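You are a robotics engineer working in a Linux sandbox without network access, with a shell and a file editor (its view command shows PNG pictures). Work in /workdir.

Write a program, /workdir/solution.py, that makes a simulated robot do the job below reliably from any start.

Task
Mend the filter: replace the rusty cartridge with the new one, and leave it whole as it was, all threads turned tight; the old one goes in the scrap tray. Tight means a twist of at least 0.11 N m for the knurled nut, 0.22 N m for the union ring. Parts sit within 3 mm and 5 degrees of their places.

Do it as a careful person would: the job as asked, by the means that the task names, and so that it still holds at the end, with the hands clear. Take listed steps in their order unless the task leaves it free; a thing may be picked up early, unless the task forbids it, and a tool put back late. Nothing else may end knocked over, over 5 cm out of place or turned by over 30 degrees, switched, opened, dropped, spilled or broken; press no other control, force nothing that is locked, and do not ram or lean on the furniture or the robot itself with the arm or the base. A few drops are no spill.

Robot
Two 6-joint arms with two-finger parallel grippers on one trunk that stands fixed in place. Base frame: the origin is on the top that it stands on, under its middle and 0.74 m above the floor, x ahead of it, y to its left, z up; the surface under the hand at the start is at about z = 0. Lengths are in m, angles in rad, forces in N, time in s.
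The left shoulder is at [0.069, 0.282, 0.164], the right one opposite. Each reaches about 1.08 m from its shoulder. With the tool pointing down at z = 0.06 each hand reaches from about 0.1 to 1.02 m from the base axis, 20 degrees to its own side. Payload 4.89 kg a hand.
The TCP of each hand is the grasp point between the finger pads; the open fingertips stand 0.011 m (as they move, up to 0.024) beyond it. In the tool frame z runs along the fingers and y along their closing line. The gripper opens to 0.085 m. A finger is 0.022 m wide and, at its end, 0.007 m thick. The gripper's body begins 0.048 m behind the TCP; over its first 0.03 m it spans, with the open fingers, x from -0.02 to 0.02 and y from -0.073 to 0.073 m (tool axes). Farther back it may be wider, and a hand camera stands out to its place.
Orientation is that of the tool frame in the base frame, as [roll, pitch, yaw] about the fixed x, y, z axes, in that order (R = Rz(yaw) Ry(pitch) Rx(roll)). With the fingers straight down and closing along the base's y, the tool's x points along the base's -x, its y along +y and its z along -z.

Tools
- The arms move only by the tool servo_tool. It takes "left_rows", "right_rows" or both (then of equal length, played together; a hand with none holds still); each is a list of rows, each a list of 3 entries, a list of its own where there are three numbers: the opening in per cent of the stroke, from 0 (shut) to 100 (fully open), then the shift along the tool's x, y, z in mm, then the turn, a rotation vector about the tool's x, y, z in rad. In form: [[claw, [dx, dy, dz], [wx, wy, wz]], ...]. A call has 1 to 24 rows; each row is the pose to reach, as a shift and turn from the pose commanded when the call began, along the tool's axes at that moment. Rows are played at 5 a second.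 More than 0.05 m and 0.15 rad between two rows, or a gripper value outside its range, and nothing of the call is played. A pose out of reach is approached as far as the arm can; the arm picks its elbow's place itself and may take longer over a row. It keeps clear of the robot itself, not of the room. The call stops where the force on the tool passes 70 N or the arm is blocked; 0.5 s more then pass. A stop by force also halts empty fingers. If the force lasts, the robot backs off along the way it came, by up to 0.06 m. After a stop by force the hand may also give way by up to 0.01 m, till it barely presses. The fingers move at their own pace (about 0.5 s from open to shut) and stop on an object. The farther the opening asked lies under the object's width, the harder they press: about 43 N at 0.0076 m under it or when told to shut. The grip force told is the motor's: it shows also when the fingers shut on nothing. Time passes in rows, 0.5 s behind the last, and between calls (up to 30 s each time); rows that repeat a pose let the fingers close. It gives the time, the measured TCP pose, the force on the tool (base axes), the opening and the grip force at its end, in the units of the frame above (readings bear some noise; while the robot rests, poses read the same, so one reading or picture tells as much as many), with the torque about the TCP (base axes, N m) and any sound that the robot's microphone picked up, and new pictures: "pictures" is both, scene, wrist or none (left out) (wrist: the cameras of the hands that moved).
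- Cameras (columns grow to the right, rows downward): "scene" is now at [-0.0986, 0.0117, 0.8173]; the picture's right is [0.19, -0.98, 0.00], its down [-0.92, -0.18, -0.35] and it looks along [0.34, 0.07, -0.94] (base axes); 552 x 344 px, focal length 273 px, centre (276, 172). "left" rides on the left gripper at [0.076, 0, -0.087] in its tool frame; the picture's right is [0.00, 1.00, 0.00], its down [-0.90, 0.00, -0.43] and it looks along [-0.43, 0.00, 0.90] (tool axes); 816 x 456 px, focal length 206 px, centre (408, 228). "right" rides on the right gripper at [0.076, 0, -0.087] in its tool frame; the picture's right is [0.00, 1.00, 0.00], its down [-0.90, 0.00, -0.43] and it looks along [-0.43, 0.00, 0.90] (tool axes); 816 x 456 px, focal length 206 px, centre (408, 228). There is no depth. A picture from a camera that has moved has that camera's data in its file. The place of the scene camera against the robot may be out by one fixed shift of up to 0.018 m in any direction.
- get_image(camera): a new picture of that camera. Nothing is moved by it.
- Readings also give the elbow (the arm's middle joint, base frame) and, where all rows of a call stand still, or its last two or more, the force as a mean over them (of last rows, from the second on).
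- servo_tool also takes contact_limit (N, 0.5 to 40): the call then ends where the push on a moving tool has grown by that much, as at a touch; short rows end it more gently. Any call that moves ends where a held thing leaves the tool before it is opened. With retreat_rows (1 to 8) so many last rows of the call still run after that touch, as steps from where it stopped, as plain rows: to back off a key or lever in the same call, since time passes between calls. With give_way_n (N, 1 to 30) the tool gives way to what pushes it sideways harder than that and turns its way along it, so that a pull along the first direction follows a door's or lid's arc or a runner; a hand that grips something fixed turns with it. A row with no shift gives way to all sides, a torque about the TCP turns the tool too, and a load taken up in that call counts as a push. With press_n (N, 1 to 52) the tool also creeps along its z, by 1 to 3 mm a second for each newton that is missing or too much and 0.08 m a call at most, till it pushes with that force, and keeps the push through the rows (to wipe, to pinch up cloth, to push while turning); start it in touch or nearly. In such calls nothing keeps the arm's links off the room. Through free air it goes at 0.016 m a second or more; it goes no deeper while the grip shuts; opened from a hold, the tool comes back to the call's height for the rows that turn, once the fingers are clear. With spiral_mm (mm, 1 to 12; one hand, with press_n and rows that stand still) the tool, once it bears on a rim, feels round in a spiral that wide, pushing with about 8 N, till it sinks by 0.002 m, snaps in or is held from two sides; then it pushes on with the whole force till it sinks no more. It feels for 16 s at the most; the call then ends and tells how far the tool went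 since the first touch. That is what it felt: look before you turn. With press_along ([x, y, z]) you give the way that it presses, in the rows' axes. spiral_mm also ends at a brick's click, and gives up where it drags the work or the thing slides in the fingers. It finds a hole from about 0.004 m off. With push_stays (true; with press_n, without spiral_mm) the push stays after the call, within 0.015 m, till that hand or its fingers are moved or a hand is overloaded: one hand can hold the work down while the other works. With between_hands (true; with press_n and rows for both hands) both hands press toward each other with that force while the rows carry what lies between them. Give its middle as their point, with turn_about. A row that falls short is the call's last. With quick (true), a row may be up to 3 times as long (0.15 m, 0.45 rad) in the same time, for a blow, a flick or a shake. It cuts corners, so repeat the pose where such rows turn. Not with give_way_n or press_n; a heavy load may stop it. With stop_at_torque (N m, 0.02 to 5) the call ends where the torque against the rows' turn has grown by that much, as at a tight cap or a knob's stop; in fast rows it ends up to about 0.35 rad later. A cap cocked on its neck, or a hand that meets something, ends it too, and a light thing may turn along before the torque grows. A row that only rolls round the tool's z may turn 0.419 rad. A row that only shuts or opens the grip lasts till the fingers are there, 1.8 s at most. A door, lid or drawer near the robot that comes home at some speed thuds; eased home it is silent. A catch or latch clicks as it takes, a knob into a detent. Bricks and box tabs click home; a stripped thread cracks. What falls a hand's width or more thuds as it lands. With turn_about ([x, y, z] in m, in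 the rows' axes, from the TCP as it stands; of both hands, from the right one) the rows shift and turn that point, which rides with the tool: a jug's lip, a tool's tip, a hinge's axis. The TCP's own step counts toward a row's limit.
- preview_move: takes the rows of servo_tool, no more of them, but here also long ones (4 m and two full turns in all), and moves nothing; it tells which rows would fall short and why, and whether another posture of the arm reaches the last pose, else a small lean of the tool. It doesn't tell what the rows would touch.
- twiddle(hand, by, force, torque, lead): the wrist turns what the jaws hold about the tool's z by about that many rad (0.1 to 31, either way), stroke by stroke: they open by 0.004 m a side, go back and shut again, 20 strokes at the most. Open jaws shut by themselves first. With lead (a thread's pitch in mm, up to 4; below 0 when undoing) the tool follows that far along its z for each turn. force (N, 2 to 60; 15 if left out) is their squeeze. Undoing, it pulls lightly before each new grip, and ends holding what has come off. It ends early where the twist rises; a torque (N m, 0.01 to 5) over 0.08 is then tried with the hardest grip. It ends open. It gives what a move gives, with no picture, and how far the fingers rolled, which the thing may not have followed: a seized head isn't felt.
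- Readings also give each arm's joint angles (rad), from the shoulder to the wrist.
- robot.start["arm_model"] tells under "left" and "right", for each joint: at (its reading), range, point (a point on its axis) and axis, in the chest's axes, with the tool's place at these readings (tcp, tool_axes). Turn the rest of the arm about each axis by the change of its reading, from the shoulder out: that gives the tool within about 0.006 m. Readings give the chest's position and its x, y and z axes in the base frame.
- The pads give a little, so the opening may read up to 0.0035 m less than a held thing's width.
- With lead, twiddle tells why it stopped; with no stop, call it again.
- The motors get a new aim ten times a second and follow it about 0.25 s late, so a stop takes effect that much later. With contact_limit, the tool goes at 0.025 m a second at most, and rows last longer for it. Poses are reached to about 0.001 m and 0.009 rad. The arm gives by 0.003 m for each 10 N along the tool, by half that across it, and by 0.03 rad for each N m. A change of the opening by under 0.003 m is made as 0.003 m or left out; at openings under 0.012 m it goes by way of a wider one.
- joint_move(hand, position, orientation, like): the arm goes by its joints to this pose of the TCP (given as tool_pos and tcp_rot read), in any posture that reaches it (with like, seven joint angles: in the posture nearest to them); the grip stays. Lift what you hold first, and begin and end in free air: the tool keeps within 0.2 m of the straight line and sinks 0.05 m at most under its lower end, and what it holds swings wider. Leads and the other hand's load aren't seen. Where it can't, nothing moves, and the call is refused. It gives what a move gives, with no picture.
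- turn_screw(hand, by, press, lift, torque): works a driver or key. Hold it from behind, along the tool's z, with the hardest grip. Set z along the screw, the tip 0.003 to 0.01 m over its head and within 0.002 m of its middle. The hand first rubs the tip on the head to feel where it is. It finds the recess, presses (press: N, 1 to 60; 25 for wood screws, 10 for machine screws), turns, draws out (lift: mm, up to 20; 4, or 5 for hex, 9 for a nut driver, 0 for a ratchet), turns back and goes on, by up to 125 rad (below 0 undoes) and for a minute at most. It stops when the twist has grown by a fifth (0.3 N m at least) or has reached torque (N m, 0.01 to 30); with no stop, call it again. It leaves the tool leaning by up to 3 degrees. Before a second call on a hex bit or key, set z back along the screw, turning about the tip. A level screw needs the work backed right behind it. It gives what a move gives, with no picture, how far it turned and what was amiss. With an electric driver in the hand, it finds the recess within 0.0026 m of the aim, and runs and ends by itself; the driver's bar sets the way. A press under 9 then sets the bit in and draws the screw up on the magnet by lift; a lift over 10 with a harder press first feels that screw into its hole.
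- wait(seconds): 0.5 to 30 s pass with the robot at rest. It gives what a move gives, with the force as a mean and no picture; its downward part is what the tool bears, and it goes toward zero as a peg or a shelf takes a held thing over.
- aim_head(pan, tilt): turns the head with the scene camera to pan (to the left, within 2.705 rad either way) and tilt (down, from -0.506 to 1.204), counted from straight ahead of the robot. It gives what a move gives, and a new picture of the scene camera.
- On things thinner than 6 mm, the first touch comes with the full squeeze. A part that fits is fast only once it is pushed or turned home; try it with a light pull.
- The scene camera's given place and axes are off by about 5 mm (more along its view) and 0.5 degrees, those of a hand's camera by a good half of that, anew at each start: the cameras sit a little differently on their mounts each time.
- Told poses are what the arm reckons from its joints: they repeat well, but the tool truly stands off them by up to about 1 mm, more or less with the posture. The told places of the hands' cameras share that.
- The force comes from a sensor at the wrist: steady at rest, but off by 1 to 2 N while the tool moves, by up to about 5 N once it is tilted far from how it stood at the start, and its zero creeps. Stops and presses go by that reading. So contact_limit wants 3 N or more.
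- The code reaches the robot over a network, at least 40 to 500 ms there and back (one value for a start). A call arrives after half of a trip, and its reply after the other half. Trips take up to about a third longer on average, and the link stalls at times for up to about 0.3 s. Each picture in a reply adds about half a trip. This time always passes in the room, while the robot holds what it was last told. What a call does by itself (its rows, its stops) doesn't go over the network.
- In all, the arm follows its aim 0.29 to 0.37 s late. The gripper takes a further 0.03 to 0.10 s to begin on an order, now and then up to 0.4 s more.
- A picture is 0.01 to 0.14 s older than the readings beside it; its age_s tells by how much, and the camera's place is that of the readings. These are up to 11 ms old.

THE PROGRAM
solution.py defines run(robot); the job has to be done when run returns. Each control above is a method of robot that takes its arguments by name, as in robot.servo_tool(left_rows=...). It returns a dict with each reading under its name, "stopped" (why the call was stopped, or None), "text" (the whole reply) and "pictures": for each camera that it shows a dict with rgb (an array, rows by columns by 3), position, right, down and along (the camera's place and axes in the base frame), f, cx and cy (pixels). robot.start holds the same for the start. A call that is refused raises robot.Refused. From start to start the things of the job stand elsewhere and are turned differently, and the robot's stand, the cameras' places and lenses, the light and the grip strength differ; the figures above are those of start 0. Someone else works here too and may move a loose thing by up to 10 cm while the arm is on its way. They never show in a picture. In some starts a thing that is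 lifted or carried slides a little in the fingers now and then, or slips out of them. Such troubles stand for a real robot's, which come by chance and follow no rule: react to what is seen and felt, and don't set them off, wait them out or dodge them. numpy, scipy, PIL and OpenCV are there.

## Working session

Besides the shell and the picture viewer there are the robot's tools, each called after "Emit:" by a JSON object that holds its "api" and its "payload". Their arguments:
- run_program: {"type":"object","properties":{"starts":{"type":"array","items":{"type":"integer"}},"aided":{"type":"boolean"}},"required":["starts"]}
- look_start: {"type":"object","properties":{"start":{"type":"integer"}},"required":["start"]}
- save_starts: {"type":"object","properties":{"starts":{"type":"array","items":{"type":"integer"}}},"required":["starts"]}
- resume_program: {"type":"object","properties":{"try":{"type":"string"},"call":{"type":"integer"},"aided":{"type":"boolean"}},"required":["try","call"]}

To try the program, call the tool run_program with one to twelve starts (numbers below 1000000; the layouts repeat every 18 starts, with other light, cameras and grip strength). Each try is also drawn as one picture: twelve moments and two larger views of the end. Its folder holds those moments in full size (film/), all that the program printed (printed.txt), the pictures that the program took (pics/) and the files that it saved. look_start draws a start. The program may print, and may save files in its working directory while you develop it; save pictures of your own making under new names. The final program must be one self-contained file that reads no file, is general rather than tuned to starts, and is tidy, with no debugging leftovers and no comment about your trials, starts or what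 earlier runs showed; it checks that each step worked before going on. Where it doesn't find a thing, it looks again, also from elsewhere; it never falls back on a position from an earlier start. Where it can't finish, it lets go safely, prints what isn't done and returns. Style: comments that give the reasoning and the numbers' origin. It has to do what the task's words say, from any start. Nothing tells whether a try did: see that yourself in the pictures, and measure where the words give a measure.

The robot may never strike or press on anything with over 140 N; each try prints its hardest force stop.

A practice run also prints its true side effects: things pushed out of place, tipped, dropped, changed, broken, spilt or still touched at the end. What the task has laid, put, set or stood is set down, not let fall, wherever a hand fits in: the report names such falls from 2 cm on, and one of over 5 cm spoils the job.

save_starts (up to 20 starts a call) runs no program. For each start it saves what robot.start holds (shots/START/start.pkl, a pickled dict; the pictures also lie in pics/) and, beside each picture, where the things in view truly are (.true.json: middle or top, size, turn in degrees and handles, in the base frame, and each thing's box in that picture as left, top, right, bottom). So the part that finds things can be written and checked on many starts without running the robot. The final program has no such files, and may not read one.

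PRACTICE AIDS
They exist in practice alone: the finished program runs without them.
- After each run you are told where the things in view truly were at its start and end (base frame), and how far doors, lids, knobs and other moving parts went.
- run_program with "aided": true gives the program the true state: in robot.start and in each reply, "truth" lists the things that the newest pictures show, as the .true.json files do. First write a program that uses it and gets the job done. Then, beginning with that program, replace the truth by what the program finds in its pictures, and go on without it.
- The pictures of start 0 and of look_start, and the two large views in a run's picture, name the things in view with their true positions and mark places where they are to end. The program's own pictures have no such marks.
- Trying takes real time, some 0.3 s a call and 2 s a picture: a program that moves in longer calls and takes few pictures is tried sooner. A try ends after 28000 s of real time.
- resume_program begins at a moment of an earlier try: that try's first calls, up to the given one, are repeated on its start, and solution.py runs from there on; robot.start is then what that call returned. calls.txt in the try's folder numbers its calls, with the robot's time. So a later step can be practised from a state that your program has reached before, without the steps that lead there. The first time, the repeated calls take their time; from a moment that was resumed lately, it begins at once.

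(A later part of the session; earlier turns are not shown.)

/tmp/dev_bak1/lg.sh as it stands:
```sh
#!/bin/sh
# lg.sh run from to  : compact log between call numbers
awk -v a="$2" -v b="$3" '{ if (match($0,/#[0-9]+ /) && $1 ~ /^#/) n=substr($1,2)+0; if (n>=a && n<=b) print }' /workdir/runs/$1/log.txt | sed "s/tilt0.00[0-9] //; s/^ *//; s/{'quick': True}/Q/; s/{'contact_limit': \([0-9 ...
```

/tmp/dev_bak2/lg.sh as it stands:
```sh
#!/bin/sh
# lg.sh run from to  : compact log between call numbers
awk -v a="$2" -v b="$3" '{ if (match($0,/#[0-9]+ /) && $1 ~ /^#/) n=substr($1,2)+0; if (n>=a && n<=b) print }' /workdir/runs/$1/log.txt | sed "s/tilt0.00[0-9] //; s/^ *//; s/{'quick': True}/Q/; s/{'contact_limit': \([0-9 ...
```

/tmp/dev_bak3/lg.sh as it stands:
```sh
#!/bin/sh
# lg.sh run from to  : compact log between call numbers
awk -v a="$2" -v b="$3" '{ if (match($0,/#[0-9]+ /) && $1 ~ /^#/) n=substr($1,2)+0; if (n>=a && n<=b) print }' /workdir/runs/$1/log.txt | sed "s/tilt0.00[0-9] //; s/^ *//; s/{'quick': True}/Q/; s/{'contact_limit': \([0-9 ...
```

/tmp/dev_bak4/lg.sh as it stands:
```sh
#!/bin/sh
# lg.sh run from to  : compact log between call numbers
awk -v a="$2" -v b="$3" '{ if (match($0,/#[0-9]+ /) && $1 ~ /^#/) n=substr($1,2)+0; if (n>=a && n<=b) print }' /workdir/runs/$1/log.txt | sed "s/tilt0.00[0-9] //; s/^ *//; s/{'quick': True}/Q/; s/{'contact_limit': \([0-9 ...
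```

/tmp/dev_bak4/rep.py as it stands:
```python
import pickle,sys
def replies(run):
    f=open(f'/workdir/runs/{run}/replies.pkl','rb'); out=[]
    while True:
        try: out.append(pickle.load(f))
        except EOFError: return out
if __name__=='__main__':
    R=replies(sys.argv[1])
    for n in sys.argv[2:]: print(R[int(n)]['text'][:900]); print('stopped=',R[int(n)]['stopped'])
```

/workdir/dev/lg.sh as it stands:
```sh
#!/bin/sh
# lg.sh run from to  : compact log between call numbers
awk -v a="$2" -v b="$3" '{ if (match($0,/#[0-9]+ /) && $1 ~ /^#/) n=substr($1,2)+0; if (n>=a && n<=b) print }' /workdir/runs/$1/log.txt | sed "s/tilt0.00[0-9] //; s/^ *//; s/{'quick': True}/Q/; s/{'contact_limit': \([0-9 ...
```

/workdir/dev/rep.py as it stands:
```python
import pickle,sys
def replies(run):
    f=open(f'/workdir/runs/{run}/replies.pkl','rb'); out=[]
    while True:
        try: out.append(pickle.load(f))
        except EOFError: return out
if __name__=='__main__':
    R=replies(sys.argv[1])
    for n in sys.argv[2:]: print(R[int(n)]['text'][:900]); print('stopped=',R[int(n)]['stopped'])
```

Emit:
{"api": "run_program", "payload": {"starts": [0,3,4,6,15,13,12,16,8,17,1,9], "aided": true}}

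```text
start 0: the program ran to its end; ended at 662 s after 335 calls; force stops 0; side effects: sf bowl was dropped, not set down; picture: runs/025_start0/film.png
truly, at the start (base frame, m): new cartridge middle [0.227, -0.025, 0.038], turned -11.0 degrees; end disc middle [0.19, 0.15, 0.15], turned -90.0 degrees; filter bowl middle [0.19, 0.15, 0.122], turned -90.0 degrees; knurled nut middle [0.19, 0.15, 0.161], turned -90.0 degrees; union ring middle [0.19, 0.15, 0.065], turned -90.0 degrees; rusty cartridge middle [0.19, 0.15, 0.109], turned -90.0 degrees; scrap tray top [0.21, -0.18, 0.004], turned -90.0 degrees; leaflet middle [0.436, 0.163, 0.133], turned -87.0 degrees
truly, at the end (base frame, m): new cartridge middle [0.224, -0.031, 0.038], turned -7.0 degrees; end disc middle [0.19, 0.15, 0.15], turned -90.0 degrees; filter bowl middle [0.391, -0.179, 0.056], turned 165.0 degrees; knurled nut middle [0.19, 0.15, 0.161], turned -90.0 degrees; union ring middle [0.39, -0.18, 0.009], turned -177.0 degrees; rusty cartridge middle [0.19, 0.15, 0.109], turned -90.0 degrees; scrap tray top [0.21, -0.18, 0.004], turned -90.0 degrees; scrap tray middle [0.21, -0.18, 0.013], turned -90.0 degrees; leaflet middle [0.437, 0.163, 0.133], turned -86.0 degrees
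#99 bowl fell [257 39 56] tilt 0 ring [257 40 9] 0 -> 17s 9 40 9] 0 
#115 bowl fell [257 40 56] tilt 0 ring [257 40 9] 0 -> 15s 7 40 9] 0 
#128 bowl fell [258 45 56] tilt 0 ring [258 46 9] 0 -> 18s 0 46 9] 0 
#145 bowl fell [261 47 56] tilt 0 ring [261 47 9] 0 -> 13s 2 47 9] 0 
#158 bowl fell [266 6 28] tilt 97 ring [256 11 29] 91 -> 56s  -11 9] 0 ['#176 the bowl has slipped from the fingers.']
#191 bowl fell [318 128 50] tilt 59 ring [284 124 29] 53 -> 104s -222 9] 0 
#240 bowl fell [317 -29 56] tilt 0 ring [316 -29 9] 0 -> 15s  -29 9] 0 
#253 bowl fell [278 -15 27] tilt 96 ring [259 -6 29] 90 -> 152s -222 9] 0 ['#290 the fingers did not close on the bowl.']
end #335 t=661

start 3: the program ran to its end; ended at 787 s after 418 calls; force stops 4, the hardest at 70 N; side effects: sf bowl was dropped, not set down; pressed on wall workroom north with the arm or base; picture: runs/025_start3/film.png
truly, at the start (base frame, m): new cartridge middle [0.277, -0.047, 0.038], turned -71.0 degrees; end disc middle [0.19, 0.15, 0.15], turned -90.0 degrees; filter bowl middle [0.19, 0.15, 0.122], turned -90.0 degrees; knurled nut middle [0.19, 0.15, 0.161], turned -90.0 degrees; union ring middle [0.19, 0.15, 0.065], turned -90.0 degrees; rusty cartridge middle [0.19, 0.15, 0.109], turned -90.0 degrees; scrap tray top [0.21, -0.18, 0.004], turned -90.0 degrees; leaflet middle [0.409, 0.264, 0.133], turned -109.0 degrees
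truly, at the end (base frame, m): new cartridge middle [0.311, -0.097, 0.015], turned -140.0 degrees; end disc middle [0.19, 0.15, 0.15], turned -90.0 degrees; filter bowl middle [0.526, -0.121, 0.025], turned 85.0 degrees; knurled nut middle [0.19, 0.15, 0.161], turned -90.0 degrees; union ring middle [0.481, -0.125, 0.029], turned -87.0 degrees; rusty cartridge middle [0.19, 0.15, 0.109], turned -90.0 degrees; scrap tray top [0.196, -0.183, 0.004], turned -84.0 degrees; scrap tray middle [0.196, -0.183, 0.013], turned -84.0 degrees; leaflet middle [0.409, 0.265, 0.133], turned -109.0 degrees
#94 bowl fell [355 -201 25] tilt 94 ring [408 -189 30] 96 -> 166s -144 9] 0 ['#112 the fingers did not close on the bowl.', '#146 the arm was stopped (stopped in row 13 (right hand)']
#187 bowl fell [353 -39 56] tilt 0 ring [353 -39 9] 0 -> 18s  -39 9] 0 
#202 bowl fell [194 -7 26] tilt 95 ring [181 25 29] 90 -> 158s -125 9] 0 ['#222 the bowl has slipped from the fingers.', '#256 the arm was stopped (stopped in row 10 (right hand)']
#290 bowl fell [524 -122 56] tilt 0 ring [525 -122 9] 0 -> 23s -122 9] 0 
#418 STUCK too many setbacks [526 -121 25] tilt 95 ring [481 -125 29] 90 ['#325 the arm was stopped (stopped in row 14 (right hand)', '#326 the arm was stopped (stopped in row 3 (right hand):', '#327 the arm was stopped (stopped in row 2 (right hand):', '#347 the fingers did not close on the bowl.', '#364 the arm was stopped (stopped in row 7 (right hand):', '#365 the arm was stopped (stopped in row 3 (right hand):', '#382 the arm was stopped (stopped in row 14 (right hand)', '#418 the arm was stopped (stopped in row 14 (right hand)']
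end #418 t=787

start 4: the program ran to its end; ended at 1050 s after 554 calls; force stops 0; side effects: sf scrap was pushed out of place; sf bowl was dropped, not set down; picture: runs/025_start4/film.png
truly, at the start (base frame, m): new cartridge middle [0.257, 0.015, 0.038], turned -138.0 degrees; end disc middle [0.19, 0.1, 0.15], turned -90.0 degrees; filter bowl middle [0.19, 0.1, 0.122], turned -90.0 degrees; knurled nut middle [0.19, 0.1, 0.161], turned -90.0 degrees; union ring middle [0.19, 0.1, 0.065], turned -90.0 degrees; rusty cartridge middle [0.19, 0.1, 0.109], turned -90.0 degrees; scrap tray top [0.137, -0.104, 0.004], turned 2.0 degrees; leaflet middle [0.412, 0.178, 0.133], turned -85.0 degrees
truly, at the end (base frame, m): new cartridge middle [0.317, -0.037, 0.015], turned -151.0 degrees; end disc middle [0.19, 0.1, 0.15], turned -90.0 degrees; filter bowl middle [0.43, -0.233, 0.026], turned 47.0 degrees; knurled nut middle [0.19, 0.1, 0.161], turned -90.0 degrees; union ring middle [0.455, -0.256, 0.029], turned 50.0 degrees; rusty cartridge middle [0.19, 0.1, 0.109], turned -90.0 degrees; scrap tray top [0.345, -0.259, 0.004], turned -46.0 degrees; scrap tray middle [0.345, -0.259, 0.013], turned -46.0 degrees
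#113 bowl fell [300 -113 26] tilt 95 ring [315 -77 30] 93 -> 161s -222 9] 0 ['#133 the bowl has slipped from the fingers.', '#170 the fingers did not close on the bowl.']
#206 bowl fell [284 71 39] tilt 75 ring [257 65 30] 63 -> 128s -244 9] 0 ['#241 the fingers did not close on the bowl.', '#263 the bowl has slipped from the fingers.']
#284 bowl fell [339 -105 56] tilt 0 ring [338 -105 9] 0 -> 14s -105 9] 0 
#554 STUCK too many setbacks [430 -233 26] tilt 95 ring [455 -256 29] 90 ['#314 the fingers did not close on the bowl.', '#330 the fingers did not close on the bowl.', '#351 the hand met something on its way to the bowl.', '#379 the hand met something on its way to the new cartri', '#409 the fingers did not close on the new cartridge.', '#440 the hand met something on its way to the bowl.', '#531 the fingers did not close on the bowl.', '#554 the fingers did not close on the bowl.']
end #554 t=1050

start 6: the program ran to its end; ended at 731 s after 403 calls; force stops 0; side effects: sf bowl was dropped, not set down; picture: runs/025_start6/film.png
truly, at the start (base frame, m): new cartridge middle [0.196, -0.003, 0.038], turned -21.0 degrees; end disc middle [0.19, 0.15, 0.15], turned -90.0 degrees; filter bowl middle [0.19, 0.15, 0.122], turned -90.0 degrees; knurled nut middle [0.19, 0.15, 0.161], turned -90.0 degrees; union ring middle [0.19, 0.15, 0.065], turned -90.0 degrees; rusty cartridge middle [0.19, 0.15, 0.109], turned -90.0 degrees; scrap tray top [0.165, -0.129, 0.004], turned 158.0 degrees; leaflet middle [0.479, 0.144, 0.133], turned -71.0 degrees
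truly, at the end (base frame, m): new cartridge middle [0.191, -0.008, 0.038], turned -20.0 degrees; end disc middle [0.19, 0.15, 0.15], turned -90.0 degrees; filter bowl middle [0.311, 0.019, 0.056], turned -65.0 degrees; knurled nut middle [0.19, 0.15, 0.161], turned -90.0 degrees; union ring middle [0.31, 0.019, 0.009], turned -46.0 degrees; rusty cartridge middle [0.19, 0.15, 0.109], turned -90.0 degrees; scrap tray top [0.165, -0.129, 0.004], turned 158.0 degrees; leaflet middle [0.479, 0.144, 0.133], turned -71.0 degrees; scrap tray middle [0.165, -0.129, 0.013], turned 158.0 degrees
#139 bowl fell [308 38 56] tilt 0 ring [308 38 9] 0 -> 15s 8 38 9] 0 
#153 bowl fell [310 41 56] tilt 0 ring [311 42 9] 0 -> 17s 2 41 9] 0 
#170 bowl fell [313 41 56] tilt 0 ring [313 41 9] 0 -> 15s 3 41 9] 0 
#185 bowl fell [318 108 25] tilt 95 ring [277 109 29] 90 -> 130s -267 9] 0 ['#220 the fingers did not close on the bowl.']
#255 bowl fell [323 86 25] tilt 95 ring [283 94 29] 90 -> 132s -263 9] 0 ['#290 the fingers did not close on the bowl.']
#329 bowl fell [279 -9 25] tilt 94 ring [257 35 29] 90 -> 58s -268 9] 0 
#364 bowl fell [219 16 25] tilt 95 ring [187 53 30] 94 -> 56s -268 9] 0 
end #403 t=731

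start 15: the program ran to its end; ended at 619 s after 332 calls; force stops 0; side effects: sf bowl was dropped, not set down; picture: runs/025_start15/film.png
truly, at the start (base frame, m): new cartridge middle [0.078, 0.138, 0.038], turned -15.0 degrees; end disc middle [0.19, 0.15, 0.15], turned -90.0 degrees; filter bowl middle [0.19, 0.15, 0.122], turned -90.0 degrees; knurled nut middle [0.19, 0.15, 0.161], turned -90.0 degrees; union ring middle [0.19, 0.15, 0.065], turned -90.0 degrees; rusty cartridge middle [0.19, 0.15, 0.109], turned -90.0 degrees; scrap tray top [0.246, 0.006, 0.004], turned 5.0 degrees; leaflet middle [0.489, 0.049, 0.133], turned -83.0 degrees; scrap tray middle [0.246, 0.006, 0.013], turned 5.0 degrees
truly, at the end (base frame, m): new cartridge middle [0.078, 0.138, 0.038], turned -15.0 degrees; end disc middle [0.19, 0.15, 0.15], turned -90.0 degrees; filter bowl middle [0.271, -0.16, 0.056], turned 150.0 degrees; knurled nut middle [0.19, 0.15, 0.161], turned -90.0 degrees; union ring middle [0.27, -0.16, 0.009], turned 169.0 degrees; rusty cartridge middle [0.19, 0.15, 0.109], turned -90.0 degrees; scrap tray top [0.246, 0.005, 0.004], turned 5.0 degrees; scrap tray middle [0.246, 0.005, 0.013], turned 5.0 degrees; leaflet middle [0.489, 0.049, 0.133], turned -83.0 degrees
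#94 bowl fell [353 141 26] tilt 96 ring [360 115 29] 90 -> 91s -331 9] 0 
#147 bowl fell [246 -8 39] tilt 79 ring [244 21 34] 86 -> 135s -344 9] 0 ['#182 the fingers did not close on the bowl.']
#221 bowl fell [336 -133 56] tilt 0 ring [336 -133 9] 0 -> 17s -133 9] 0 
#236 bowl fell [354 135 25] tilt 94 ring [366 82 29] 91 -> 94s -331 9] 0 
#293 bowl fell [258 90 39] tilt 75 ring [258 117 31] 75 -> 50s -376 9] 0 
end #332 t=619

start 13: the program ran to its end; ended at 544 s after 314 calls; force stops 0; side effects: none; picture: runs/025_start13/film.png
truly, at the start (base frame, m): new cartridge middle [0.216, -0.094, 0.038], turned 38.0 degrees; end disc middle [0.19, 0.1, 0.15], turned -90.0 degrees; filter bowl middle [0.19, 0.1, 0.122], turned -90.0 degrees; knurled nut middle [0.19, 0.1, 0.161], turned -90.0 degrees; union ring middle [0.19, 0.1, 0.065], turned -90.0 degrees; rusty cartridge middle [0.19, 0.1, 0.109], turned -90.0 degrees; scrap tray top [0.21, -0.23, 0.004], turned -90.0 degrees; leaflet middle [0.434, 0.057, 0.133], turned -106.0 degrees
truly, at the end (base frame, m): 
#23 new fell [214 -59 38] tilt 0 -> 15s 8] tilt 0 
#40 new fell [206 -112 15] tilt 90 -> 89s 8] tilt 0 
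#93 new fell [219 -63 15] tilt 90 -> 93s 8] tilt 0 
#150 new fell [410 -224 15] tilt 90 -> 66s 8] tilt 0 
#191 new fell [193 -104 15] tilt 90 -> 91s 8] tilt 0 
#245 new fell [429 -232 15] tilt 90 -> 114s  tilt 180 
end #314 t=544

start 12: the program ran to its end; ended at 602 s after 267 calls; force stops 0; side effects: none; picture: runs/025_start12/film.png
truly, at the start (base frame, m): new cartridge middle [0.048, 0.163, 0.038], turned -155.0 degrees; end disc middle [0.19, 0.15, 0.15], turned -90.0 degrees; filter bowl middle [0.19, 0.15, 0.122], turned -90.0 degrees; knurled nut middle [0.19, 0.15, 0.161], turned -90.0 degrees; union ring middle [0.19, 0.15, 0.065], turned -90.0 degrees; rusty cartridge middle [0.19, 0.15, 0.109], turned -90.0 degrees; scrap tray top [0.169, -0.105, 0.004], turned 91.0 degrees; leaflet middle [0.447, 0.17, 0.133], turned -106.0 degrees
truly, at the end (base frame, m): new cartridge middle [0.048, 0.163, 0.038], turned -155.0 degrees; end disc middle [0.19, 0.15, 0.15], turned -90.0 degrees; filter bowl middle [0.403, -0.215, 0.056], turned 51.0 degrees; knurled nut middle [0.19, 0.15, 0.161], turned -90.0 degrees; union ring middle [0.474, -0.257, 0.009], turned -26.0 degrees; rusty cartridge middle [0.19, 0.15, 0.109], turned -90.0 degrees; scrap tray top [0.169, -0.105, 0.004], turned 91.0 degrees; scrap tray middle [0.169, -0.105, 0.013], turned 91.0 degrees; leaflet middle [0.447, 0.17, 0.133], turned -106.0 degrees
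#94 bowl fell [249 45 56] tilt 0 ring [249 45 9] 0 -> 18s 0 44 9] 0 
#267 STUCK too many setbacks [403 -215 56] tilt 180 ring [474 -257 9] 180 ['#162 the fingers did not close on the bowl.', '#175 the fingers did not close on the bowl.', '#188 the fingers did not close on the bowl.', '#205 the fingers did not close on the bowl.', '#218 the fingers did not close on the bowl.', '#236 the fingers did not close on the bowl.', '#249 the fingers did not close on the bowl.', '#267 the fingers did not close on the bowl.']
end #267 t=602

start 16: the program ran to its end; ended at 699 s after 348 calls; force stops 1, the hardest at 70 N; side effects: pressed on wall workroom north with the arm or base; picture: runs/025_start16/film.png
truly, at the start (base frame, m): new cartridge middle [0.077, 0.067, 0.038], turned 69.0 degrees; end disc middle [0.14, 0.15, 0.15], turned -90.0 degrees; filter bowl middle [0.14, 0.15, 0.122], turned -90.0 degrees; knurled nut middle [0.14, 0.15, 0.161], turned -90.0 degrees; union ring middle [0.14, 0.15, 0.065], turned -90.0 degrees; rusty cartridge middle [0.14, 0.15, 0.109], turned -90.0 degrees; scrap tray top [0.13, -0.077, 0.004], turned 83.0 degrees; leaflet middle [0.394, 0.267, 0.133], turned -69.0 degrees; scrap tray middle [0.13, -0.077, 0.013], turned 83.0 degrees
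truly, at the end (base frame, m): new cartridge middle [0.077, 0.067, 0.038], turned 69.0 degrees; end disc middle [0.14, 0.15, 0.151], turned -90.0 degrees; filter bowl middle [0.312, -0.061, 0.056], turned -88.0 degrees; knurled nut middle [0.489, -0.096, 0.012], turned -53.0 degrees; union ring middle [0.313, -0.061, 0.009], turned -46.0 degrees; rusty cartridge middle [0.14, 0.15, 0.109], turned -90.0 degrees; scrap tray top [0.13, -0.077, 0.004], turned 83.0 degrees; scrap tray middle [0.13, -0.077, 0.013], turned 83.0 degrees; leaflet middle [0.394, 0.267, 0.133], turned -69.0 degrees
#135 nut fell [271 -57 6] tilt 0 -> 59s 6] tilt 0 
#348 STUCK too many setbacks [489 -96 12] tilt 90 ['#203 the arm was stopped (stopped in row 12 (right hand)', '#218 the arm was stopped (stopped in row 12 (right hand)', '#251 the arm was stopped (stopped in row 12 (right hand)', '#266 the arm was stopped (stopped in row 12 (right hand)', '#299 the arm was stopped (stopped in row 12 (right hand)', '#314 the arm was stopped (stopped in row 12 (right hand)', '#315 the arm was stopped (stopped in row 3 (right hand):', '#348 the arm was stopped (stopped in row 12 (right hand)']
end #348 t=699

start 8: the program ran to its end; ended at 465 s after 294 calls; force stops 0; side effects: none; picture: runs/025_start8/film.png
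truly, at the start (base frame, m): new cartridge middle [0.292, 0.163, 0.038], turned 134.0 degrees; end disc middle [0.19, 0.15, 0.15], turned -90.0 degrees; filter bowl middle [0.19, 0.15, 0.122], turned -90.0 degrees; knurled nut middle [0.19, 0.15, 0.161], turned -90.0 degrees; union ring middle [0.19, 0.15, 0.065], turned -90.0 degrees; rusty cartridge middle [0.19, 0.15, 0.109], turned -90.0 degrees; scrap tray top [0.21, -0.18, 0.004], turned -90.0 degrees; leaflet middle [0.48, 0.231, 0.133], turned -88.0 degrees
truly, at the end (base frame, m): new cartridge middle [0.25, -0.002, 0.038], turned -98.0 degrees; end disc middle [0.19, 0.15, 0.15], turned -90.0 degrees; filter bowl middle [0.19, 0.15, 0.122], turned -90.0 degrees; knurled nut middle [0.19, 0.15, 0.161], turned -90.0 degrees; union ring middle [0.19, 0.15, 0.065], turned -90.0 degrees; rusty cartridge middle [0.19, 0.15, 0.109], turned -90.0 degrees; scrap tray top [0.21, -0.18, 0.004], turned -90.0 degrees; scrap tray middle [0.21, -0.18, 0.013], turned -90.0 degrees; leaflet middle [0.48, 0.231, 0.133], turned -88.0 degrees
#22 new fell [276 161 15] tilt 90 -> 83s  tilt 180 
#73 new fell [377 -21 15] tilt 90 -> 50s 8] tilt 0 
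#108 new fell [348 145 15] tilt 90 -> 46s 8] tilt 0 
#140 new fell [386 -88 38] tilt 0 -> 16s 8] tilt 0 
#155 new fell [443 -104 15] tilt 90 -> 52s  tilt 179 
#189 new fell [420 -134 38] tilt 180 -> 18s  tilt 180 
#204 new fell [248 75 38] tilt 180 -> 13s  tilt 180 
#219 new fell [224 106 48] tilt 180 -> 52s  tilt 180 ['#237 the new cartridge has slipped from the fingers.']
#256 new fell [290 -3 15] tilt 90 -> 51s  tilt 180 
end #294 t=465

start 17: the program ran to its end; ended at 655 s after 308 calls; force stops 0; side effects: sf scrap was pushed out of place; picture: runs/025_start17/film.png
truly, at the start (base frame, m): new cartridge middle [0.282, 0.066, 0.038], turned -97.0 degrees; end disc middle [0.19, 0.1, 0.15], turned -90.0 degrees; filter bowl middle [0.19, 0.1, 0.122], turned -90.0 degrees; knurled nut middle [0.19, 0.1, 0.161], turned -90.0 degrees; union ring middle [0.19, 0.1, 0.065], turned -90.0 degrees; rusty cartridge middle [0.19, 0.1, 0.109], turned -90.0 degrees; scrap tray top [0.25, -0.086, 0.004], turned -122.0 degrees; leaflet middle [0.494, 0.059, 0.133], turned -86.0 degrees; scrap tray middle [0.25, -0.086, 0.013], turned -122.0 degrees
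truly, at the end (base frame, m): new cartridge middle [0.282, 0.066, 0.038], turned -97.0 degrees; filter bowl middle [0.291, 0.24, 0.056], turned -92.0 degrees; knurled nut middle [0.33, 0.141, 0.006], turned -91.0 degrees; union ring middle [0.29, 0.24, 0.009], turned -43.0 degrees; rusty cartridge middle [0.492, -0.305, 0.015], turned -138.0 degrees; scrap tray top [0.595, -0.313, 0.004], turned -46.0 degrees; scrap tray middle [0.595, -0.313, 0.013], turned -46.0 degrees; leaflet middle [0.529, 0.059, 0.133], turned -78.0 degrees
#308 STUCK too many setbacks [492 -305 15] tilt 90 ['#171 the hand met something on its way to the rusty cart', '#206 the hand met something on its way to the rusty cart', '#223 the hand met something on its way to the rusty cart', '#240 the hand met something on its way to the rusty cart', '#257 the hand met something on its way to the rusty cart', '#274 the hand met something on its way to the rusty cart', '#291 the hand met something on its way to the rusty cart', '#308 the hand met something on its way to the rusty cart']
end #308 t=655

start 1: the program ran to its end; ended at 587 s after 332 calls; force stops 0; side effects: none; picture: runs/025_start1/film.png
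truly, at the start (base frame, m): new cartridge middle [0.139, -0.001, 0.038], turned -95.0 degrees; end disc middle [0.19, 0.15, 0.15], turned -90.0 degrees; filter bowl middle [0.19, 0.15, 0.122], turned -90.0 degrees; knurled nut middle [0.19, 0.15, 0.161], turned -90.0 degrees; union ring middle [0.19, 0.15, 0.065], turned -90.0 degrees; rusty cartridge middle [0.19, 0.15, 0.109], turned -90.0 degrees; scrap tray top [0.259, 0.018, 0.004], turned 23.0 degrees; leaflet middle [0.497, 0.169, 0.133], turned -88.0 degrees; scrap tray middle [0.259, 0.018, 0.013], turned 23.0 degrees
truly, at the end (base frame, m): new cartridge middle [0.139, -0.001, 0.038], turned -95.0 degrees; end disc middle [0.19, 0.15, 0.15], turned -90.0 degrees; filter bowl middle [0.408, -0.211, 0.056], turned 95.0 degrees; knurled nut middle [0.19, 0.15, 0.161], turned -90.0 degrees; union ring middle [0.469, -0.438, 0.009], turned -23.0 degrees; rusty cartridge middle [0.19, 0.15, 0.109], turned -90.0 degrees; scrap tray top [0.259, 0.018, 0.004], turned 23.0 degrees
#97 bowl fell [309 198 56] tilt 0 ring [309 199 9] 0 -> 12s  198 9] 0 
#111 bowl fell [311 279 25] tilt 95 ring [317 234 29] 90 -> 121s -211 9] 0 ['#127 the fingers did not close on the bowl.']
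#182 bowl fell [311 -52 56] tilt 0 ring [311 -52 9] 0 -> 15s  -52 9] 1 
#332 STUCK too many setbacks [408 -211 56] tilt 180 ring [469 -438 9] 0 ['#240 the bowl is not where it was.', '#252 the fingers did not close on the bowl.', '#264 the fingers did not close on the bowl.', '#280 the fingers did not close on the bowl.', '#293 the fingers did not close on the bowl.', '#305 the fingers did not close on the bowl.', '#320 the fingers did not close on the bowl.', '#332 the fingers did not close on the bowl.']
end #332 t=587

start 9: the program ran to its end; ended at 455 s after 255 calls; force stops 0; side effects: none; picture: runs/025_start9/film.png
truly, at the start (base frame, m): new cartridge middle [0.256, 0.18, 0.038], turned 127.0 degrees; end disc middle [0.19, 0.15, 0.15], turned -90.0 degrees; filter bowl middle [0.19, 0.15, 0.122], turned -90.0 degrees; knurled nut middle [0.19, 0.15, 0.161], turned -90.0 degrees; union ring middle [0.19, 0.15, 0.065], turned -90.0 degrees; rusty cartridge middle [0.19, 0.15, 0.109], turned -90.0 degrees; scrap tray top [0.21, -0.18, 0.004], turned -90.0 degrees; leaflet middle [0.488, 0.229, 0.133], turned -98.0 degrees
truly, at the end (base frame, m): new cartridge middle [0.251, 0.0, 0.038], turned -158.0 degrees; end disc middle [0.19, 0.15, 0.15], turned -90.0 degrees; filter bowl middle [0.19, 0.15, 0.122], turned -90.0 degrees; knurled nut middle [0.19, 0.15, 0.161], turned -90.0 degrees; union ring middle [0.19, 0.15, 0.065], turned -90.0 degrees; rusty cartridge middle [0.19, 0.15, 0.109], turned -90.0 degrees; scrap tray top [0.21, -0.18, 0.004], turned -90.0 degrees; scrap tray middle [0.21, -0.18, 0.013], turned -90.0 degrees; leaflet middle [0.488, 0.229, 0.133], turned -98.0 degrees
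#27 new fell [338 109 15] tilt 90 -> 57s  tilt 180 
#59 new fell [477 -151 15] tilt 90 -> 62s 8] tilt 0 
#95 new fell [80 -22 15] tilt 90 -> 100s  tilt 180 
#149 new fell [372 -27 15] tilt 90 -> 55s 8] tilt 0 
#183 new fell [418 -134 38] tilt 0 -> 22s 8] tilt 0 
#200 new fell [285 30 38] tilt 0 -> 17s 8] tilt 1 
#217 new fell [316 -16 15] tilt 90 -> 57s 8] tilt 0 
end #255 t=455
```

```bash
cd /workdir; f(){ dev/lg.sh $1 $2 $3 170 | grep -v 'picture\|^score\|on_filter\|^locate\|^fetch\|^recover\|^take_st\|^!!' | grep -v 'p\[.* 2[1245][0-9]\.[0-9]\]' | head -$4; }; f 025_start12 108 162 50; echo; f 025_start17 150 206 50
```

```text
#108 t255.7 r10 Q p[234.5 72.1 260.1] yaw1.490 w34.4/0 F[-0.1 -0.3 -0.3] Tz0.000  heard: thud
#109 t256.9 r1  p[234.5 72.1 260.1] yaw1.490 w34.4/0 F[0.1 -0.3 -0.6] Tz0.000 
#110 t258.2 r1  p[234.5 72.2 260.1] yaw1.489 w34.4/0 F[0.2 -0.5 -0.5] Tz0.000 
#111 t259.9 r3 Q p[189.0 149.4 239.7] yaw1.571 w60.4/0 F[0.3 -0.2 -0.2] Tz0.020 
= bowl [253.8 121.2 29.4] 1.01 LYING [0.71 0.71 0.00] err [1.8 1.2 -0.6] (truth#112 tilt 98)
= new cartridge [47.1 163.0 37.5] 0.69  err [-0.9 -0.0 -0.5] (truth#112 tilt 0)
#113 t266.4 r10 Q p[240.4 -80.6 339.9] yaw0.001 w60.4/0 F[-0.4 0.5 0.3] Tz0.010 
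= new cartridge [48.0 162.9 37.5] 0.78  err [-0.0 -0.1 -0.5] (truth#114 tilt 0)
stand_clear(bowl)
= bowl [253.7 121.2 29.4] 1.09 LYING [0.71 0.71 0.00] err [1.7 1.2 -0.6] (truth#122 tilt 98)
leaning_grip(bowl) -> (([286.9 154.4 41.2],0.7854,0.0000,0.0660),0.0440,0.0000) 
#123 t285.7 r11 Q p[286.7 154.2 120.7] yaw0.788 w66.4/0 F[-0.4 -0.1 0.4] Tz0.000 
#124 t291.5 r24 CL5 p[286.9 154.5 50.4] yaw0.788 w66.4/0 F[-0.4 0.1 0.1] Tz0.010 
#125 t293.2 r3 CL5 p[287.2 154.8 41.1] yaw0.788 w66.4/0 F[0.0 -0.2 0.7] Tz0.020 
#126 t295.2 r2  p[287.3 154.9 41.6] yaw0.779 w43.2/32 F[0.2 0.2 0.8] Tz0.010 
#127 t296.7 r2  p[286.8 154.2 81.7] yaw0.779 w43.2/32 F[-0.1 0.0 -1.1] Tz0.000 
free_spot(bowl, enough=0.1400) -> [410.0 -220.0 0.0] 
#128 t302.7 r24 Q p[409.4 -220.0 139.1] yaw-0.542 w43.2/33 F[0.4 0.1 0.1] Tz0.000 
lower([410.0 -220.0 0.0])
#129 t308.9 r24 CL4 p[409.8 -220.2 44.4] yaw-0.542 w43.2/32 F[0.2 0.2 0.8] Tz0.010 STOP24 changed by as much as was asked; the commanded pose now lies on the row's line, 
#130 t310.5 r2  p[409.8 -220.2 44.3] yaw-0.542 w65.2/0 F[0.1 0.0 0.4] Tz0.020 
stand_clear(bowl)
= bowl [391.9 -210.9 29.4] 1.43 LYING [-0.87 0.50 0.00] err [-0.1 -0.9 0.4] (truth#134 tilt 90)
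= bowl [391.9 -210.5 29.4] 1.32 LYING [-0.87 0.50 0.00] err [-0.1 -0.5 0.4] (truth#140 tilt 90)
leaning_grip(bowl) -> (([344.0 -182.8 37.7],2.6180,-0.7854,0.0660),0.0440,0.7854) 
#141 t329.8 r7 Q p[344.4 -183.5 117.3] yaw2.615 tilt0.784 w66.4/0 F[-0.3 2.0 -2.3] Tz-0.140 
#142 t335.6 r24 CL5 p[344.2 -182.4 46.7] yaw2.615 tilt0.785 w66.4/0 F[-0.3 2.4 -1.6] Tz-0.160 
#143 t337.2 r3 CL5 p[344.1 -182.6 37.8] yaw2.615 tilt0.785 w66.4/0 F[0.0 2.4 -1.4] Tz-0.180 
#144 t338.9 r2  p[344.1 -182.6 38.2] yaw2.616 tilt0.785 w44.4/30 F[0.4 2.4 -0.3] Tz-0.180 
#145 t340.3 r2  p[343.6 -182.6 77.4] yaw2.617 tilt0.784 w44.4/30 F[0.0 2.1 -3.4] Tz-0.150 
free_spot(bowl, enough=0.1400) -> [410.0 -220.0 0.0] 
#146 t344.5 r15 Q p[410.2 -219.9 139.9] yaw2.586 tilt0.783 w44.4/31 F[0.0 -2.8 1.9] Tz-0.250  heard: thud
lower([410.0 -220.0 0.0])
#147 t348.1 r24 CL4 p[410.6 -219.7 94.6] yaw2.586 tilt0.782 w44.4/31 F[0.3 -3.2 4.0] Tz-0.290 STOP14 changed by as much as was asked; the commanded pose now lies on the r
#148 t349.8 r2  p[409.5 -220.1 94.8] yaw2.586 tilt0.782 w66.4/0 F[0.3 -2.9 2.6] Tz-0.270 
#151 t356.3 r4 Q p[410.3 -219.9 153.3] yaw1.510 w66.4/0 F[0.5 0.0 0.5] Tz0.020 
= bowl [473.5 -257.7 9.0] 1.54  err [-0.5 -0.7 0.0] (truth#152 tilt 180)
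= bowl [473.5 -257.7 9.0] 1.54  err [-0.5 -0.7 0.0] (truth#152 tilt 180)
#153 t358.6 r2 Q p[473.6 -258.0 153.7] yaw1.587 w66.4/0 F[-0.5 0.5 -0.4] Tz0.010 
= bowl [473.2 -257.1 9.0] 1.54  err [-0.8 -0.1 0.0] (truth#154 tilt 180)
#155 t362.7 r4 CL5 p[473.4 -257.1 94.3] yaw1.587 w66.4/0 F[0.2 -0.3 -0.2] Tz0.020 
= bowl [473.2 -257.1 9.0] 1.54  err [-0.8 -0.1 0.0] (truth#156 tilt 180)
#157 t364.7 r1  p[473.4 -257.1 94.5] yaw1.587 w66.4/0 F[0.1 0.1 -0.1] Tz0.020 
#158 t366.0 r1  p[474.2 -255.9 94.7] yaw1.587 w66.4/0 F[-0.1 -0.2 0.1] Tz0.010 
#159 t367.4 r1  p[474.1 -255.9 93.6] yaw1.596 w66.4/0 F[-0.1 -0.3 0.4] Tz0.010 
#160 t368.7 r1  p[473.1 -257.1 93.7] yaw1.596 w66.4/0 F[-0.3 0.3 0.1] Tz0.000 
#161 t370.0 r1  p[474.3 -256.8 94.6] yaw1.587 w66.4/0 F[-0.3 0.3 -0.6] Tz0.000 
#162 t371.4 r2  p[473.4 -257.1 93.5] yaw1.587 w34.4/0 F[-0.1 0.1 -0.1] Tz0.010 
>> Setback: the fingers did not close on the bowl.

#150 t333.0 r1  p[257.4 -85.5 77.7] yaw1.643 w51.7/0 F[-0.1 0.0 0.8] Tz-0.010 
#151 t334.2 r2  p[257.4 -85.5 77.9] yaw1.643 w29.9/30 F[0.4 0.5 1.6] Tz0.000 
slide(rusty cartridge)
slide -> -0.0001 
#153 t335.6 r1  p[256.8 -86.1 108.0] yaw1.636 w29.9/29 F[-0.2 0.4 -0.7] Tz-0.020 
INJECT drop at row 8 [190.4 100.8 275.5]
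#154 t339.5 r14 Q p[189.1 100.5 276.3] yaw1.645 w19.6/0 F[-0.1 -0.4 -0.7] Tz-0.030  heard: thud
#155 t340.6 r1  p[190.3 100.3 275.3] yaw1.645 w19.6/0 F[-0.1 -0.3 -0.7] Tz-0.020 
#156 t341.6 r1  p[190.3 100.3 275.4] yaw1.645 w19.6/0 F[0.1 -0.3 -0.5] Tz-0.020 
#157 t343.3 r1 Q p[190.6 100.8 239.7] yaw1.575 w59.7/0 F[0.2 -0.4 0.3] Tz-0.020 
= bowl [273.5 216.3 28.3] 0.52 LYING [0.38 0.66 0.64] err [-16.5 -23.7 19.3] (truth#158 tilt 0)
= rusty cartridge [236.4 13.1 15.0] 0.86 LYING [0.71 0.71 0.00] err [0.4 0.1 0.0] (truth#158 tilt 90)
= new cartridge [282.9 66.8 37.5] 1.00  err [0.9 0.8 -0.5] (truth#158 tilt 0)
= knurled nut [331.3 142.4 6.0] 1.00  err [1.3 1.4 0.0] (truth#158 tilt 0)
#159 t349.6 r10 Q p[240.3 -79.5 339.9] yaw0.002 w59.7/0 F[-0.1 -0.5 0.2] Tz-0.020 
= bowl [292.4 244.6 9.0] 1.14  err [2.4 4.6 0.0] (truth#160 tilt 0)
= end disc [352.4 -240.6 4.5] 1.00  err [2.4 0.4 -0.5] (truth#160 tilt 0)
stand_clear(rusty cartridge)
= rusty cartridge [236.8 13.8 15.0] 0.91 LYING [0.71 0.71 0.00] err [0.8 0.8 0.0] (truth#168 tilt 90)
leaning_grip(rusty cartridge) -> (([256.3 33.4 27.9],0.7854,-0.3927,0.0517),0.0297,-0.3927) 
#169 t363.4 r12 Q p[256.3 33.1 108.1] yaw0.785 tilt0.389 w51.7/0 F[0.7 -1.4 -1.5] Tz-0.110 
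#170 t369.0 r24 CL5 p[257.0 33.3 37.0] yaw0.784 tilt0.391 w51.7/0 F[0.3 -1.5 -0.8] Tz-0.090 
#171 t370.3 r3 CL5 p[255.7 33.6 35.0] yaw0.785 tilt0.389 w51.7/0 F[1.4 -1.3 -1.1] Tz-0.130 STOP3 changed by as much as was asked; the commanded pose now lies on the row's
>> Setback: the hand met something on its way to the rusty cartridge.
#174 t375.6 r3 Q p[189.8 100.8 239.6] yaw1.575 w59.7/0 F[1.0 -0.2 -0.6] Tz-0.010 
= bowl [274.5 213.8 28.3] 0.52 LYING [0.20 0.74 0.64] err [-15.5 -26.2 19.3] (truth#175 tilt 0)
= rusty cartridge [236.3 13.1 15.0] 0.86 LYING [0.71 0.71 0.00] err [0.3 0.1 0.0] (truth#175 tilt 90)
= new cartridge [282.9 66.7 37.5] 1.00  err [0.9 0.7 -0.5] (truth#175 tilt 0)
= knurled nut [331.2 142.3 6.0] 1.00  err [1.2 1.3 0.0] (truth#175 tilt 0)
#176 t382.8 r10 Q p[240.0 -80.3 339.8] yaw-0.001 w59.7/0 F[0.4 0.8 -0.6] Tz-0.030 
= bowl [292.1 244.3 9.0] 1.16  err [2.1 4.3 0.0] (truth#177 tilt 0)
= end disc [352.2 -240.7 4.5] 1.00  err [2.2 0.3 -0.5] (truth#177 tilt 0)
stand_clear(rusty cartridge)
= rusty cartridge [236.8 13.8 15.0] 0.90 LYING [0.71 0.71 0.00] err [0.8 0.8 0.0] (truth#185 tilt 90)
leaning_grip(rusty cartridge) -> (([220.9 -2.1 28.5],0.7854,0.0000,0.0517),0.0297,0.0000) 
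#186 t396.1 r9 Q p[220.4 -1.8 109.1] yaw0.789 w51.7/0 F[0.5 0.1 -0.8] Tz0.000 
#187 t401.8 r24 CL5 p[220.9 -1.9 37.5] yaw0.789 w51.7/0 F[-0.2 -0.7 0.3] Tz-0.010 
#188 t403.2 r3 CL5 p[221.0 -2.9 28.4] yaw0.789 w51.7/0 F[-0.1 -0.4 0.5] Tz0.000 
#189 t404.5 r2  p[221.0 -2.0 28.7] yaw0.788 w31.6/33 F[-0.2 -0.3 0.9] Tz-0.050 
#190 t405.7 r2  p[221.1 -1.9 68.1] yaw0.787 w31.6/33 F[0.5 -0.4 -1.5] Tz-0.020 
free_spot(rusty cartridge, enough=0.1400) -> [510.0 -320.0 0.0] 
#191 t408.9 r11 Q p[508.9 -320.9 110.3] yaw2.325 w31.6/33 F[-0.5 -0.3 -2.0] Tz-0.010 
lower([510.0 -320.0 0.0])
#192 t414.2 r24 CL4 p[510.1 -320.2 28.8] yaw2.325 w31.6/33 F[0.6 -0.6 1.1] Tz-0.020 STOP23 changed by as much as was asked; the commanded pose now lies on the row's line,
#193 t415.6 r2  p[510.1 -320.2 28.8] yaw2.325 w54.1/0 F[0.4 -0.3 0.6] Tz-0.010 
stand_clear(rusty cartridge)
= rusty cartridge [493.7 -303.4 15.0] 0.87 LYING [-0.71 0.71 0.00] err [0.7 0.6 0.0] (truth#203 tilt 90)
leaning_grip(rusty cartridge) -> (([486.9 -296.6 26.4],2.3562,-0.7854,0.0517),0.0297,0.7854) 
#204 t433.5 r7 Q p[487.0 -296.5 106.0] yaw2.356 tilt0.783 w52.0/0 F[1.8 -1.1 -0.5] Tz-0.060 
#205 t439.1 r24 CL5 p[487.3 -297.1 35.9] yaw2.356 tilt0.787 w52.0/0 F[1.3 -0.7 -0.5] Tz-0.040 
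```

```bash
cd /workdir; dev/lg.sh 025_start12 112 141 | grep picture | tr '\n' ' '; cat dev/pic.py; cat dev/mont.py | head -30; ls runs/025_start12/pics | head -5
```

```text
#112 picture 16 #114 picture 17 #116 picture 18 #118 picture 19 #120 picture 20 #122 picture 21 #134 picture 22 #136 picture 23 #138 picture 24 #140 picture 25 import glob,sys
def pic(run,no): return sorted(glob.glob(f'/workdir/runs/{run}/pics/*right.png'))[no]
if __name__=='__main__': print(' '.join(pic(sys.argv[1],int(n)) for n in sys.argv[2:]))
import sys
from PIL import Image, ImageDraw
# mont.py out cols scale [crop=x0,y0,x1,y1] files...
out, cols, sc = sys.argv[1], int(sys.argv[2]), float(sys.argv[3]); fs = sys.argv[4:]
crop=None; rot=False
while '=' in fs[0]:
    k,v=fs[0].split('='); fs=fs[1:]
    if k=='crop': crop=tuple(map(int,v.split(',')))
    if k=='rot': rot=True
ims=[]
for f in fs:
    im=Image.open(f).convert('RGB')
    if crop: im=im.crop(crop)
    if rot: im=im.rotate(180)
    im=im.resize((int(im.width*sc),int(im.height*sc)),Image.LANCZOS)
    ImageDraw.Draw(im).text((2,2),'/'.join(f.split('/')[-3:]).replace('pics/',''),fill=(255,255,0)); ims.append(im)
w=max(i.width for i in ims); h=max(i.height for i in ims)
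W=Image.new('RGB',(w*cols,h*((len(ims)+cols-1)//cols)))
for i,im in enumerate(ims): W.paste(im,((i%cols)*w,(i//cols)*h))
W.save(out)
000_left.json
000_left.png
000_right.json
000_right.png
000_scene.json
```

```bash
cd /workdir; python dev/mont.py m0.png 4 1.2 crop=270,110,550,350 $(python dev/pic.py 025_start12 18 19 20 21 22 23 24 25)
```

```text
(no output)
```

View /workdir/m0.png

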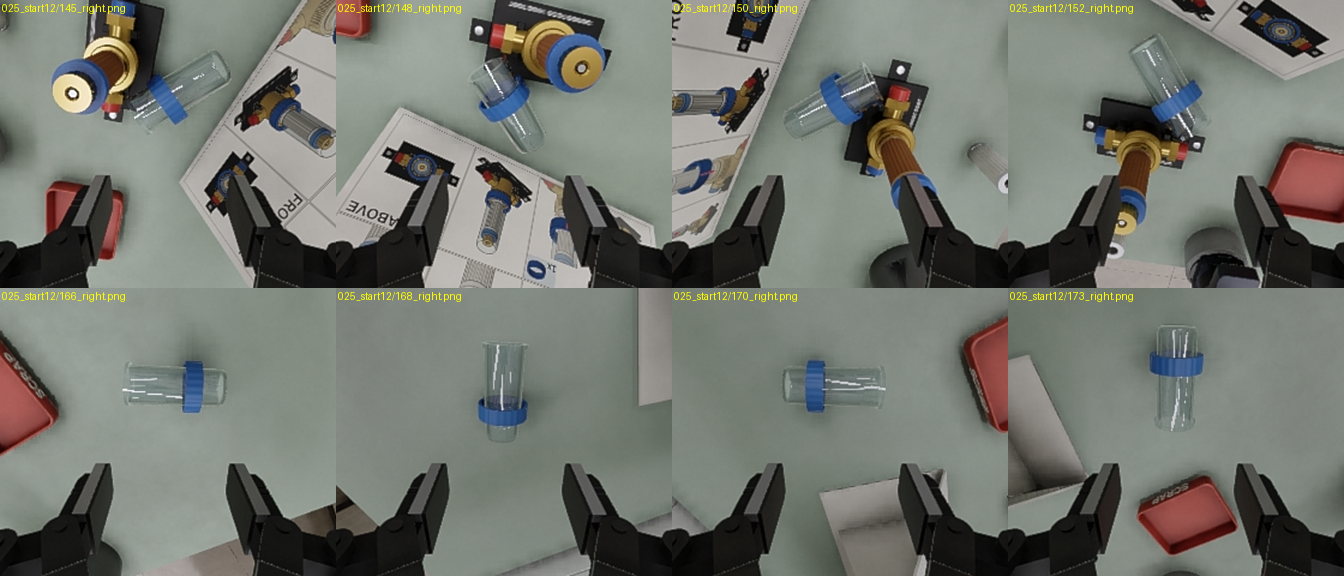

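```bash
cd /workdir; for n in 146 256 325 364; do dev/lg.sh 025_start3 $((n-1)) $n 250 | grep 'leaning_grip\|free_spot\|STOP' ; done; dev/lg.sh 025_start16 200 204 250 | grep 'leaning_grip\|STOP'; python dev/rep.py 025_start16 203 | grep 'right_'; python dev/mont.py m0.png 3 0.8 shots/0/pics/000_scene.png shots/7/pics/000_scene.png shots/16/pics/000_scene.png shots/0/pics/000_right.png shots/7/pics/000_right.png shots/16/pics/000_right.png
```

```text
leaning_grip(bowl) -> (([550.2 -110.8 37.7],0.2618,-0.7854,0.0660),0.0440,0.7854) 
#146 t299.5 r13 Q p[542.6 -109.4 121.9] yaw0.258 tilt0.466 w66.0/0 F[2.1 1.8 -0.1] Tz0.070 STOP13 the arm was blocked (hand on something outside); the commanded pose is now the measured one
!! Setback the arm was stopped (STOP13 the arm was blocked (hand on something outside); the commanded pose is now the measured one)
>> Setback: the arm was stopped (STOP13 the arm was blocked (hand on something outside); the commanded pose is now the measured one).
leaning_grip(bowl) -> (([578.5 -36.0 37.7],1.0472,-0.7854,0.0660),0.0440,0.7854) 
#256 t495.9 r10 Q p[564.2 -37.7 119.0] yaw1.041 tilt0.590 w66.3/0 F[-0.6 1.8 -1.2] Tz0.110 STOP10 the arm was blocked (forearm on something outside); the commanded pose is now the measured one
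!! Setback the arm was stopped (STOP10 the arm was blocked (forearm on something outside); the commanded pose is now the measured one)
>> Setback: the arm was stopped (STOP10 the arm was blocked (forearm on something outside); the commanded pose is now the measured one).
leaning_grip(bowl) -> (([507.3 -129.4 37.7],0.0000,-0.7854,0.0660),0.0440,0.7854) 
#325 t615.6 r14 Q p[504.7 -128.9 119.4] yaw-0.003 tilt0.616 w66.3/0 F[1.3 2.1 0.3] Tz0.140 STOP14 passed its limit at 70 N (the readings are from after the stop); the commanded pose is now the measured one
!! Setback the arm was stopped (STOP14 passed its limit at 70 N (the readings are from after the stop); the commanded pose is now the measured one)
>> Setback: the arm was stopped (STOP14 passed its limit at 70 N (the readings are from after the stop); the commanded pose is now the measured one).
leaning_grip(bowl) -> (([507.4 -129.4 37.7],3.1416,0.7854,0.0660),0.0440,-0.7854) 
#364 t685.7 r7 Q p[505.4 -128.9 118.8] yaw-3.135 tilt0.613 w66.3/0 F[0.7 2.0 0.0] Tz0.140 STOP7 passed its limit at 70 N (the readings are from after the stop); the commanded pose is now the measured one
!! Setback the arm was stopped (STOP7 passed its limit at 70 N (the readings are from after the stop); the commanded pose is now the measured one)
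>> Setback: the arm was stopped (STOP7 passed its limit at 70 N (the readings are from after the stop); the commanded pose is now the measured one).
leaning_grip(knurled nut) -> (([499.5 -96.0 26.8],0.5236,-0.7854,0.0445),0.0225,0.7854) 
#203 t440.0 r12 Q p[484.6 -95.9 108.1] yaw0.521 tilt0.506 w45.3/0 F[-1.9 -0.1 -1.9] Tz0.040 STOP12 the arm was blocked; the commanded pose is now the measured one
!! Setback the arm was stopped (STOP12 the arm was blocked; the commanded pose is now the measured one)
>> Setback: the arm was stopped (STOP12 the arm was blocked; the commanded pose is now the measured one).
right_tool_pos: [0.4846, -0.0959, 0.1081]
right_tcp_rot: [3.137, -0.506, -2.618]
right_contact_force: [-1.9, -0.1, -1.9]
right_ft_torque: [-0.04, -0.16, 0.04]
right_grip_width: 0.0453
right_grip_force: 0.1
right_joint angles: [0.419, 0.482, 0.0, 1.545, 1.522, 1.616, -0.091]
right_elbow: [0.237, -0.3328, 0.541]
```

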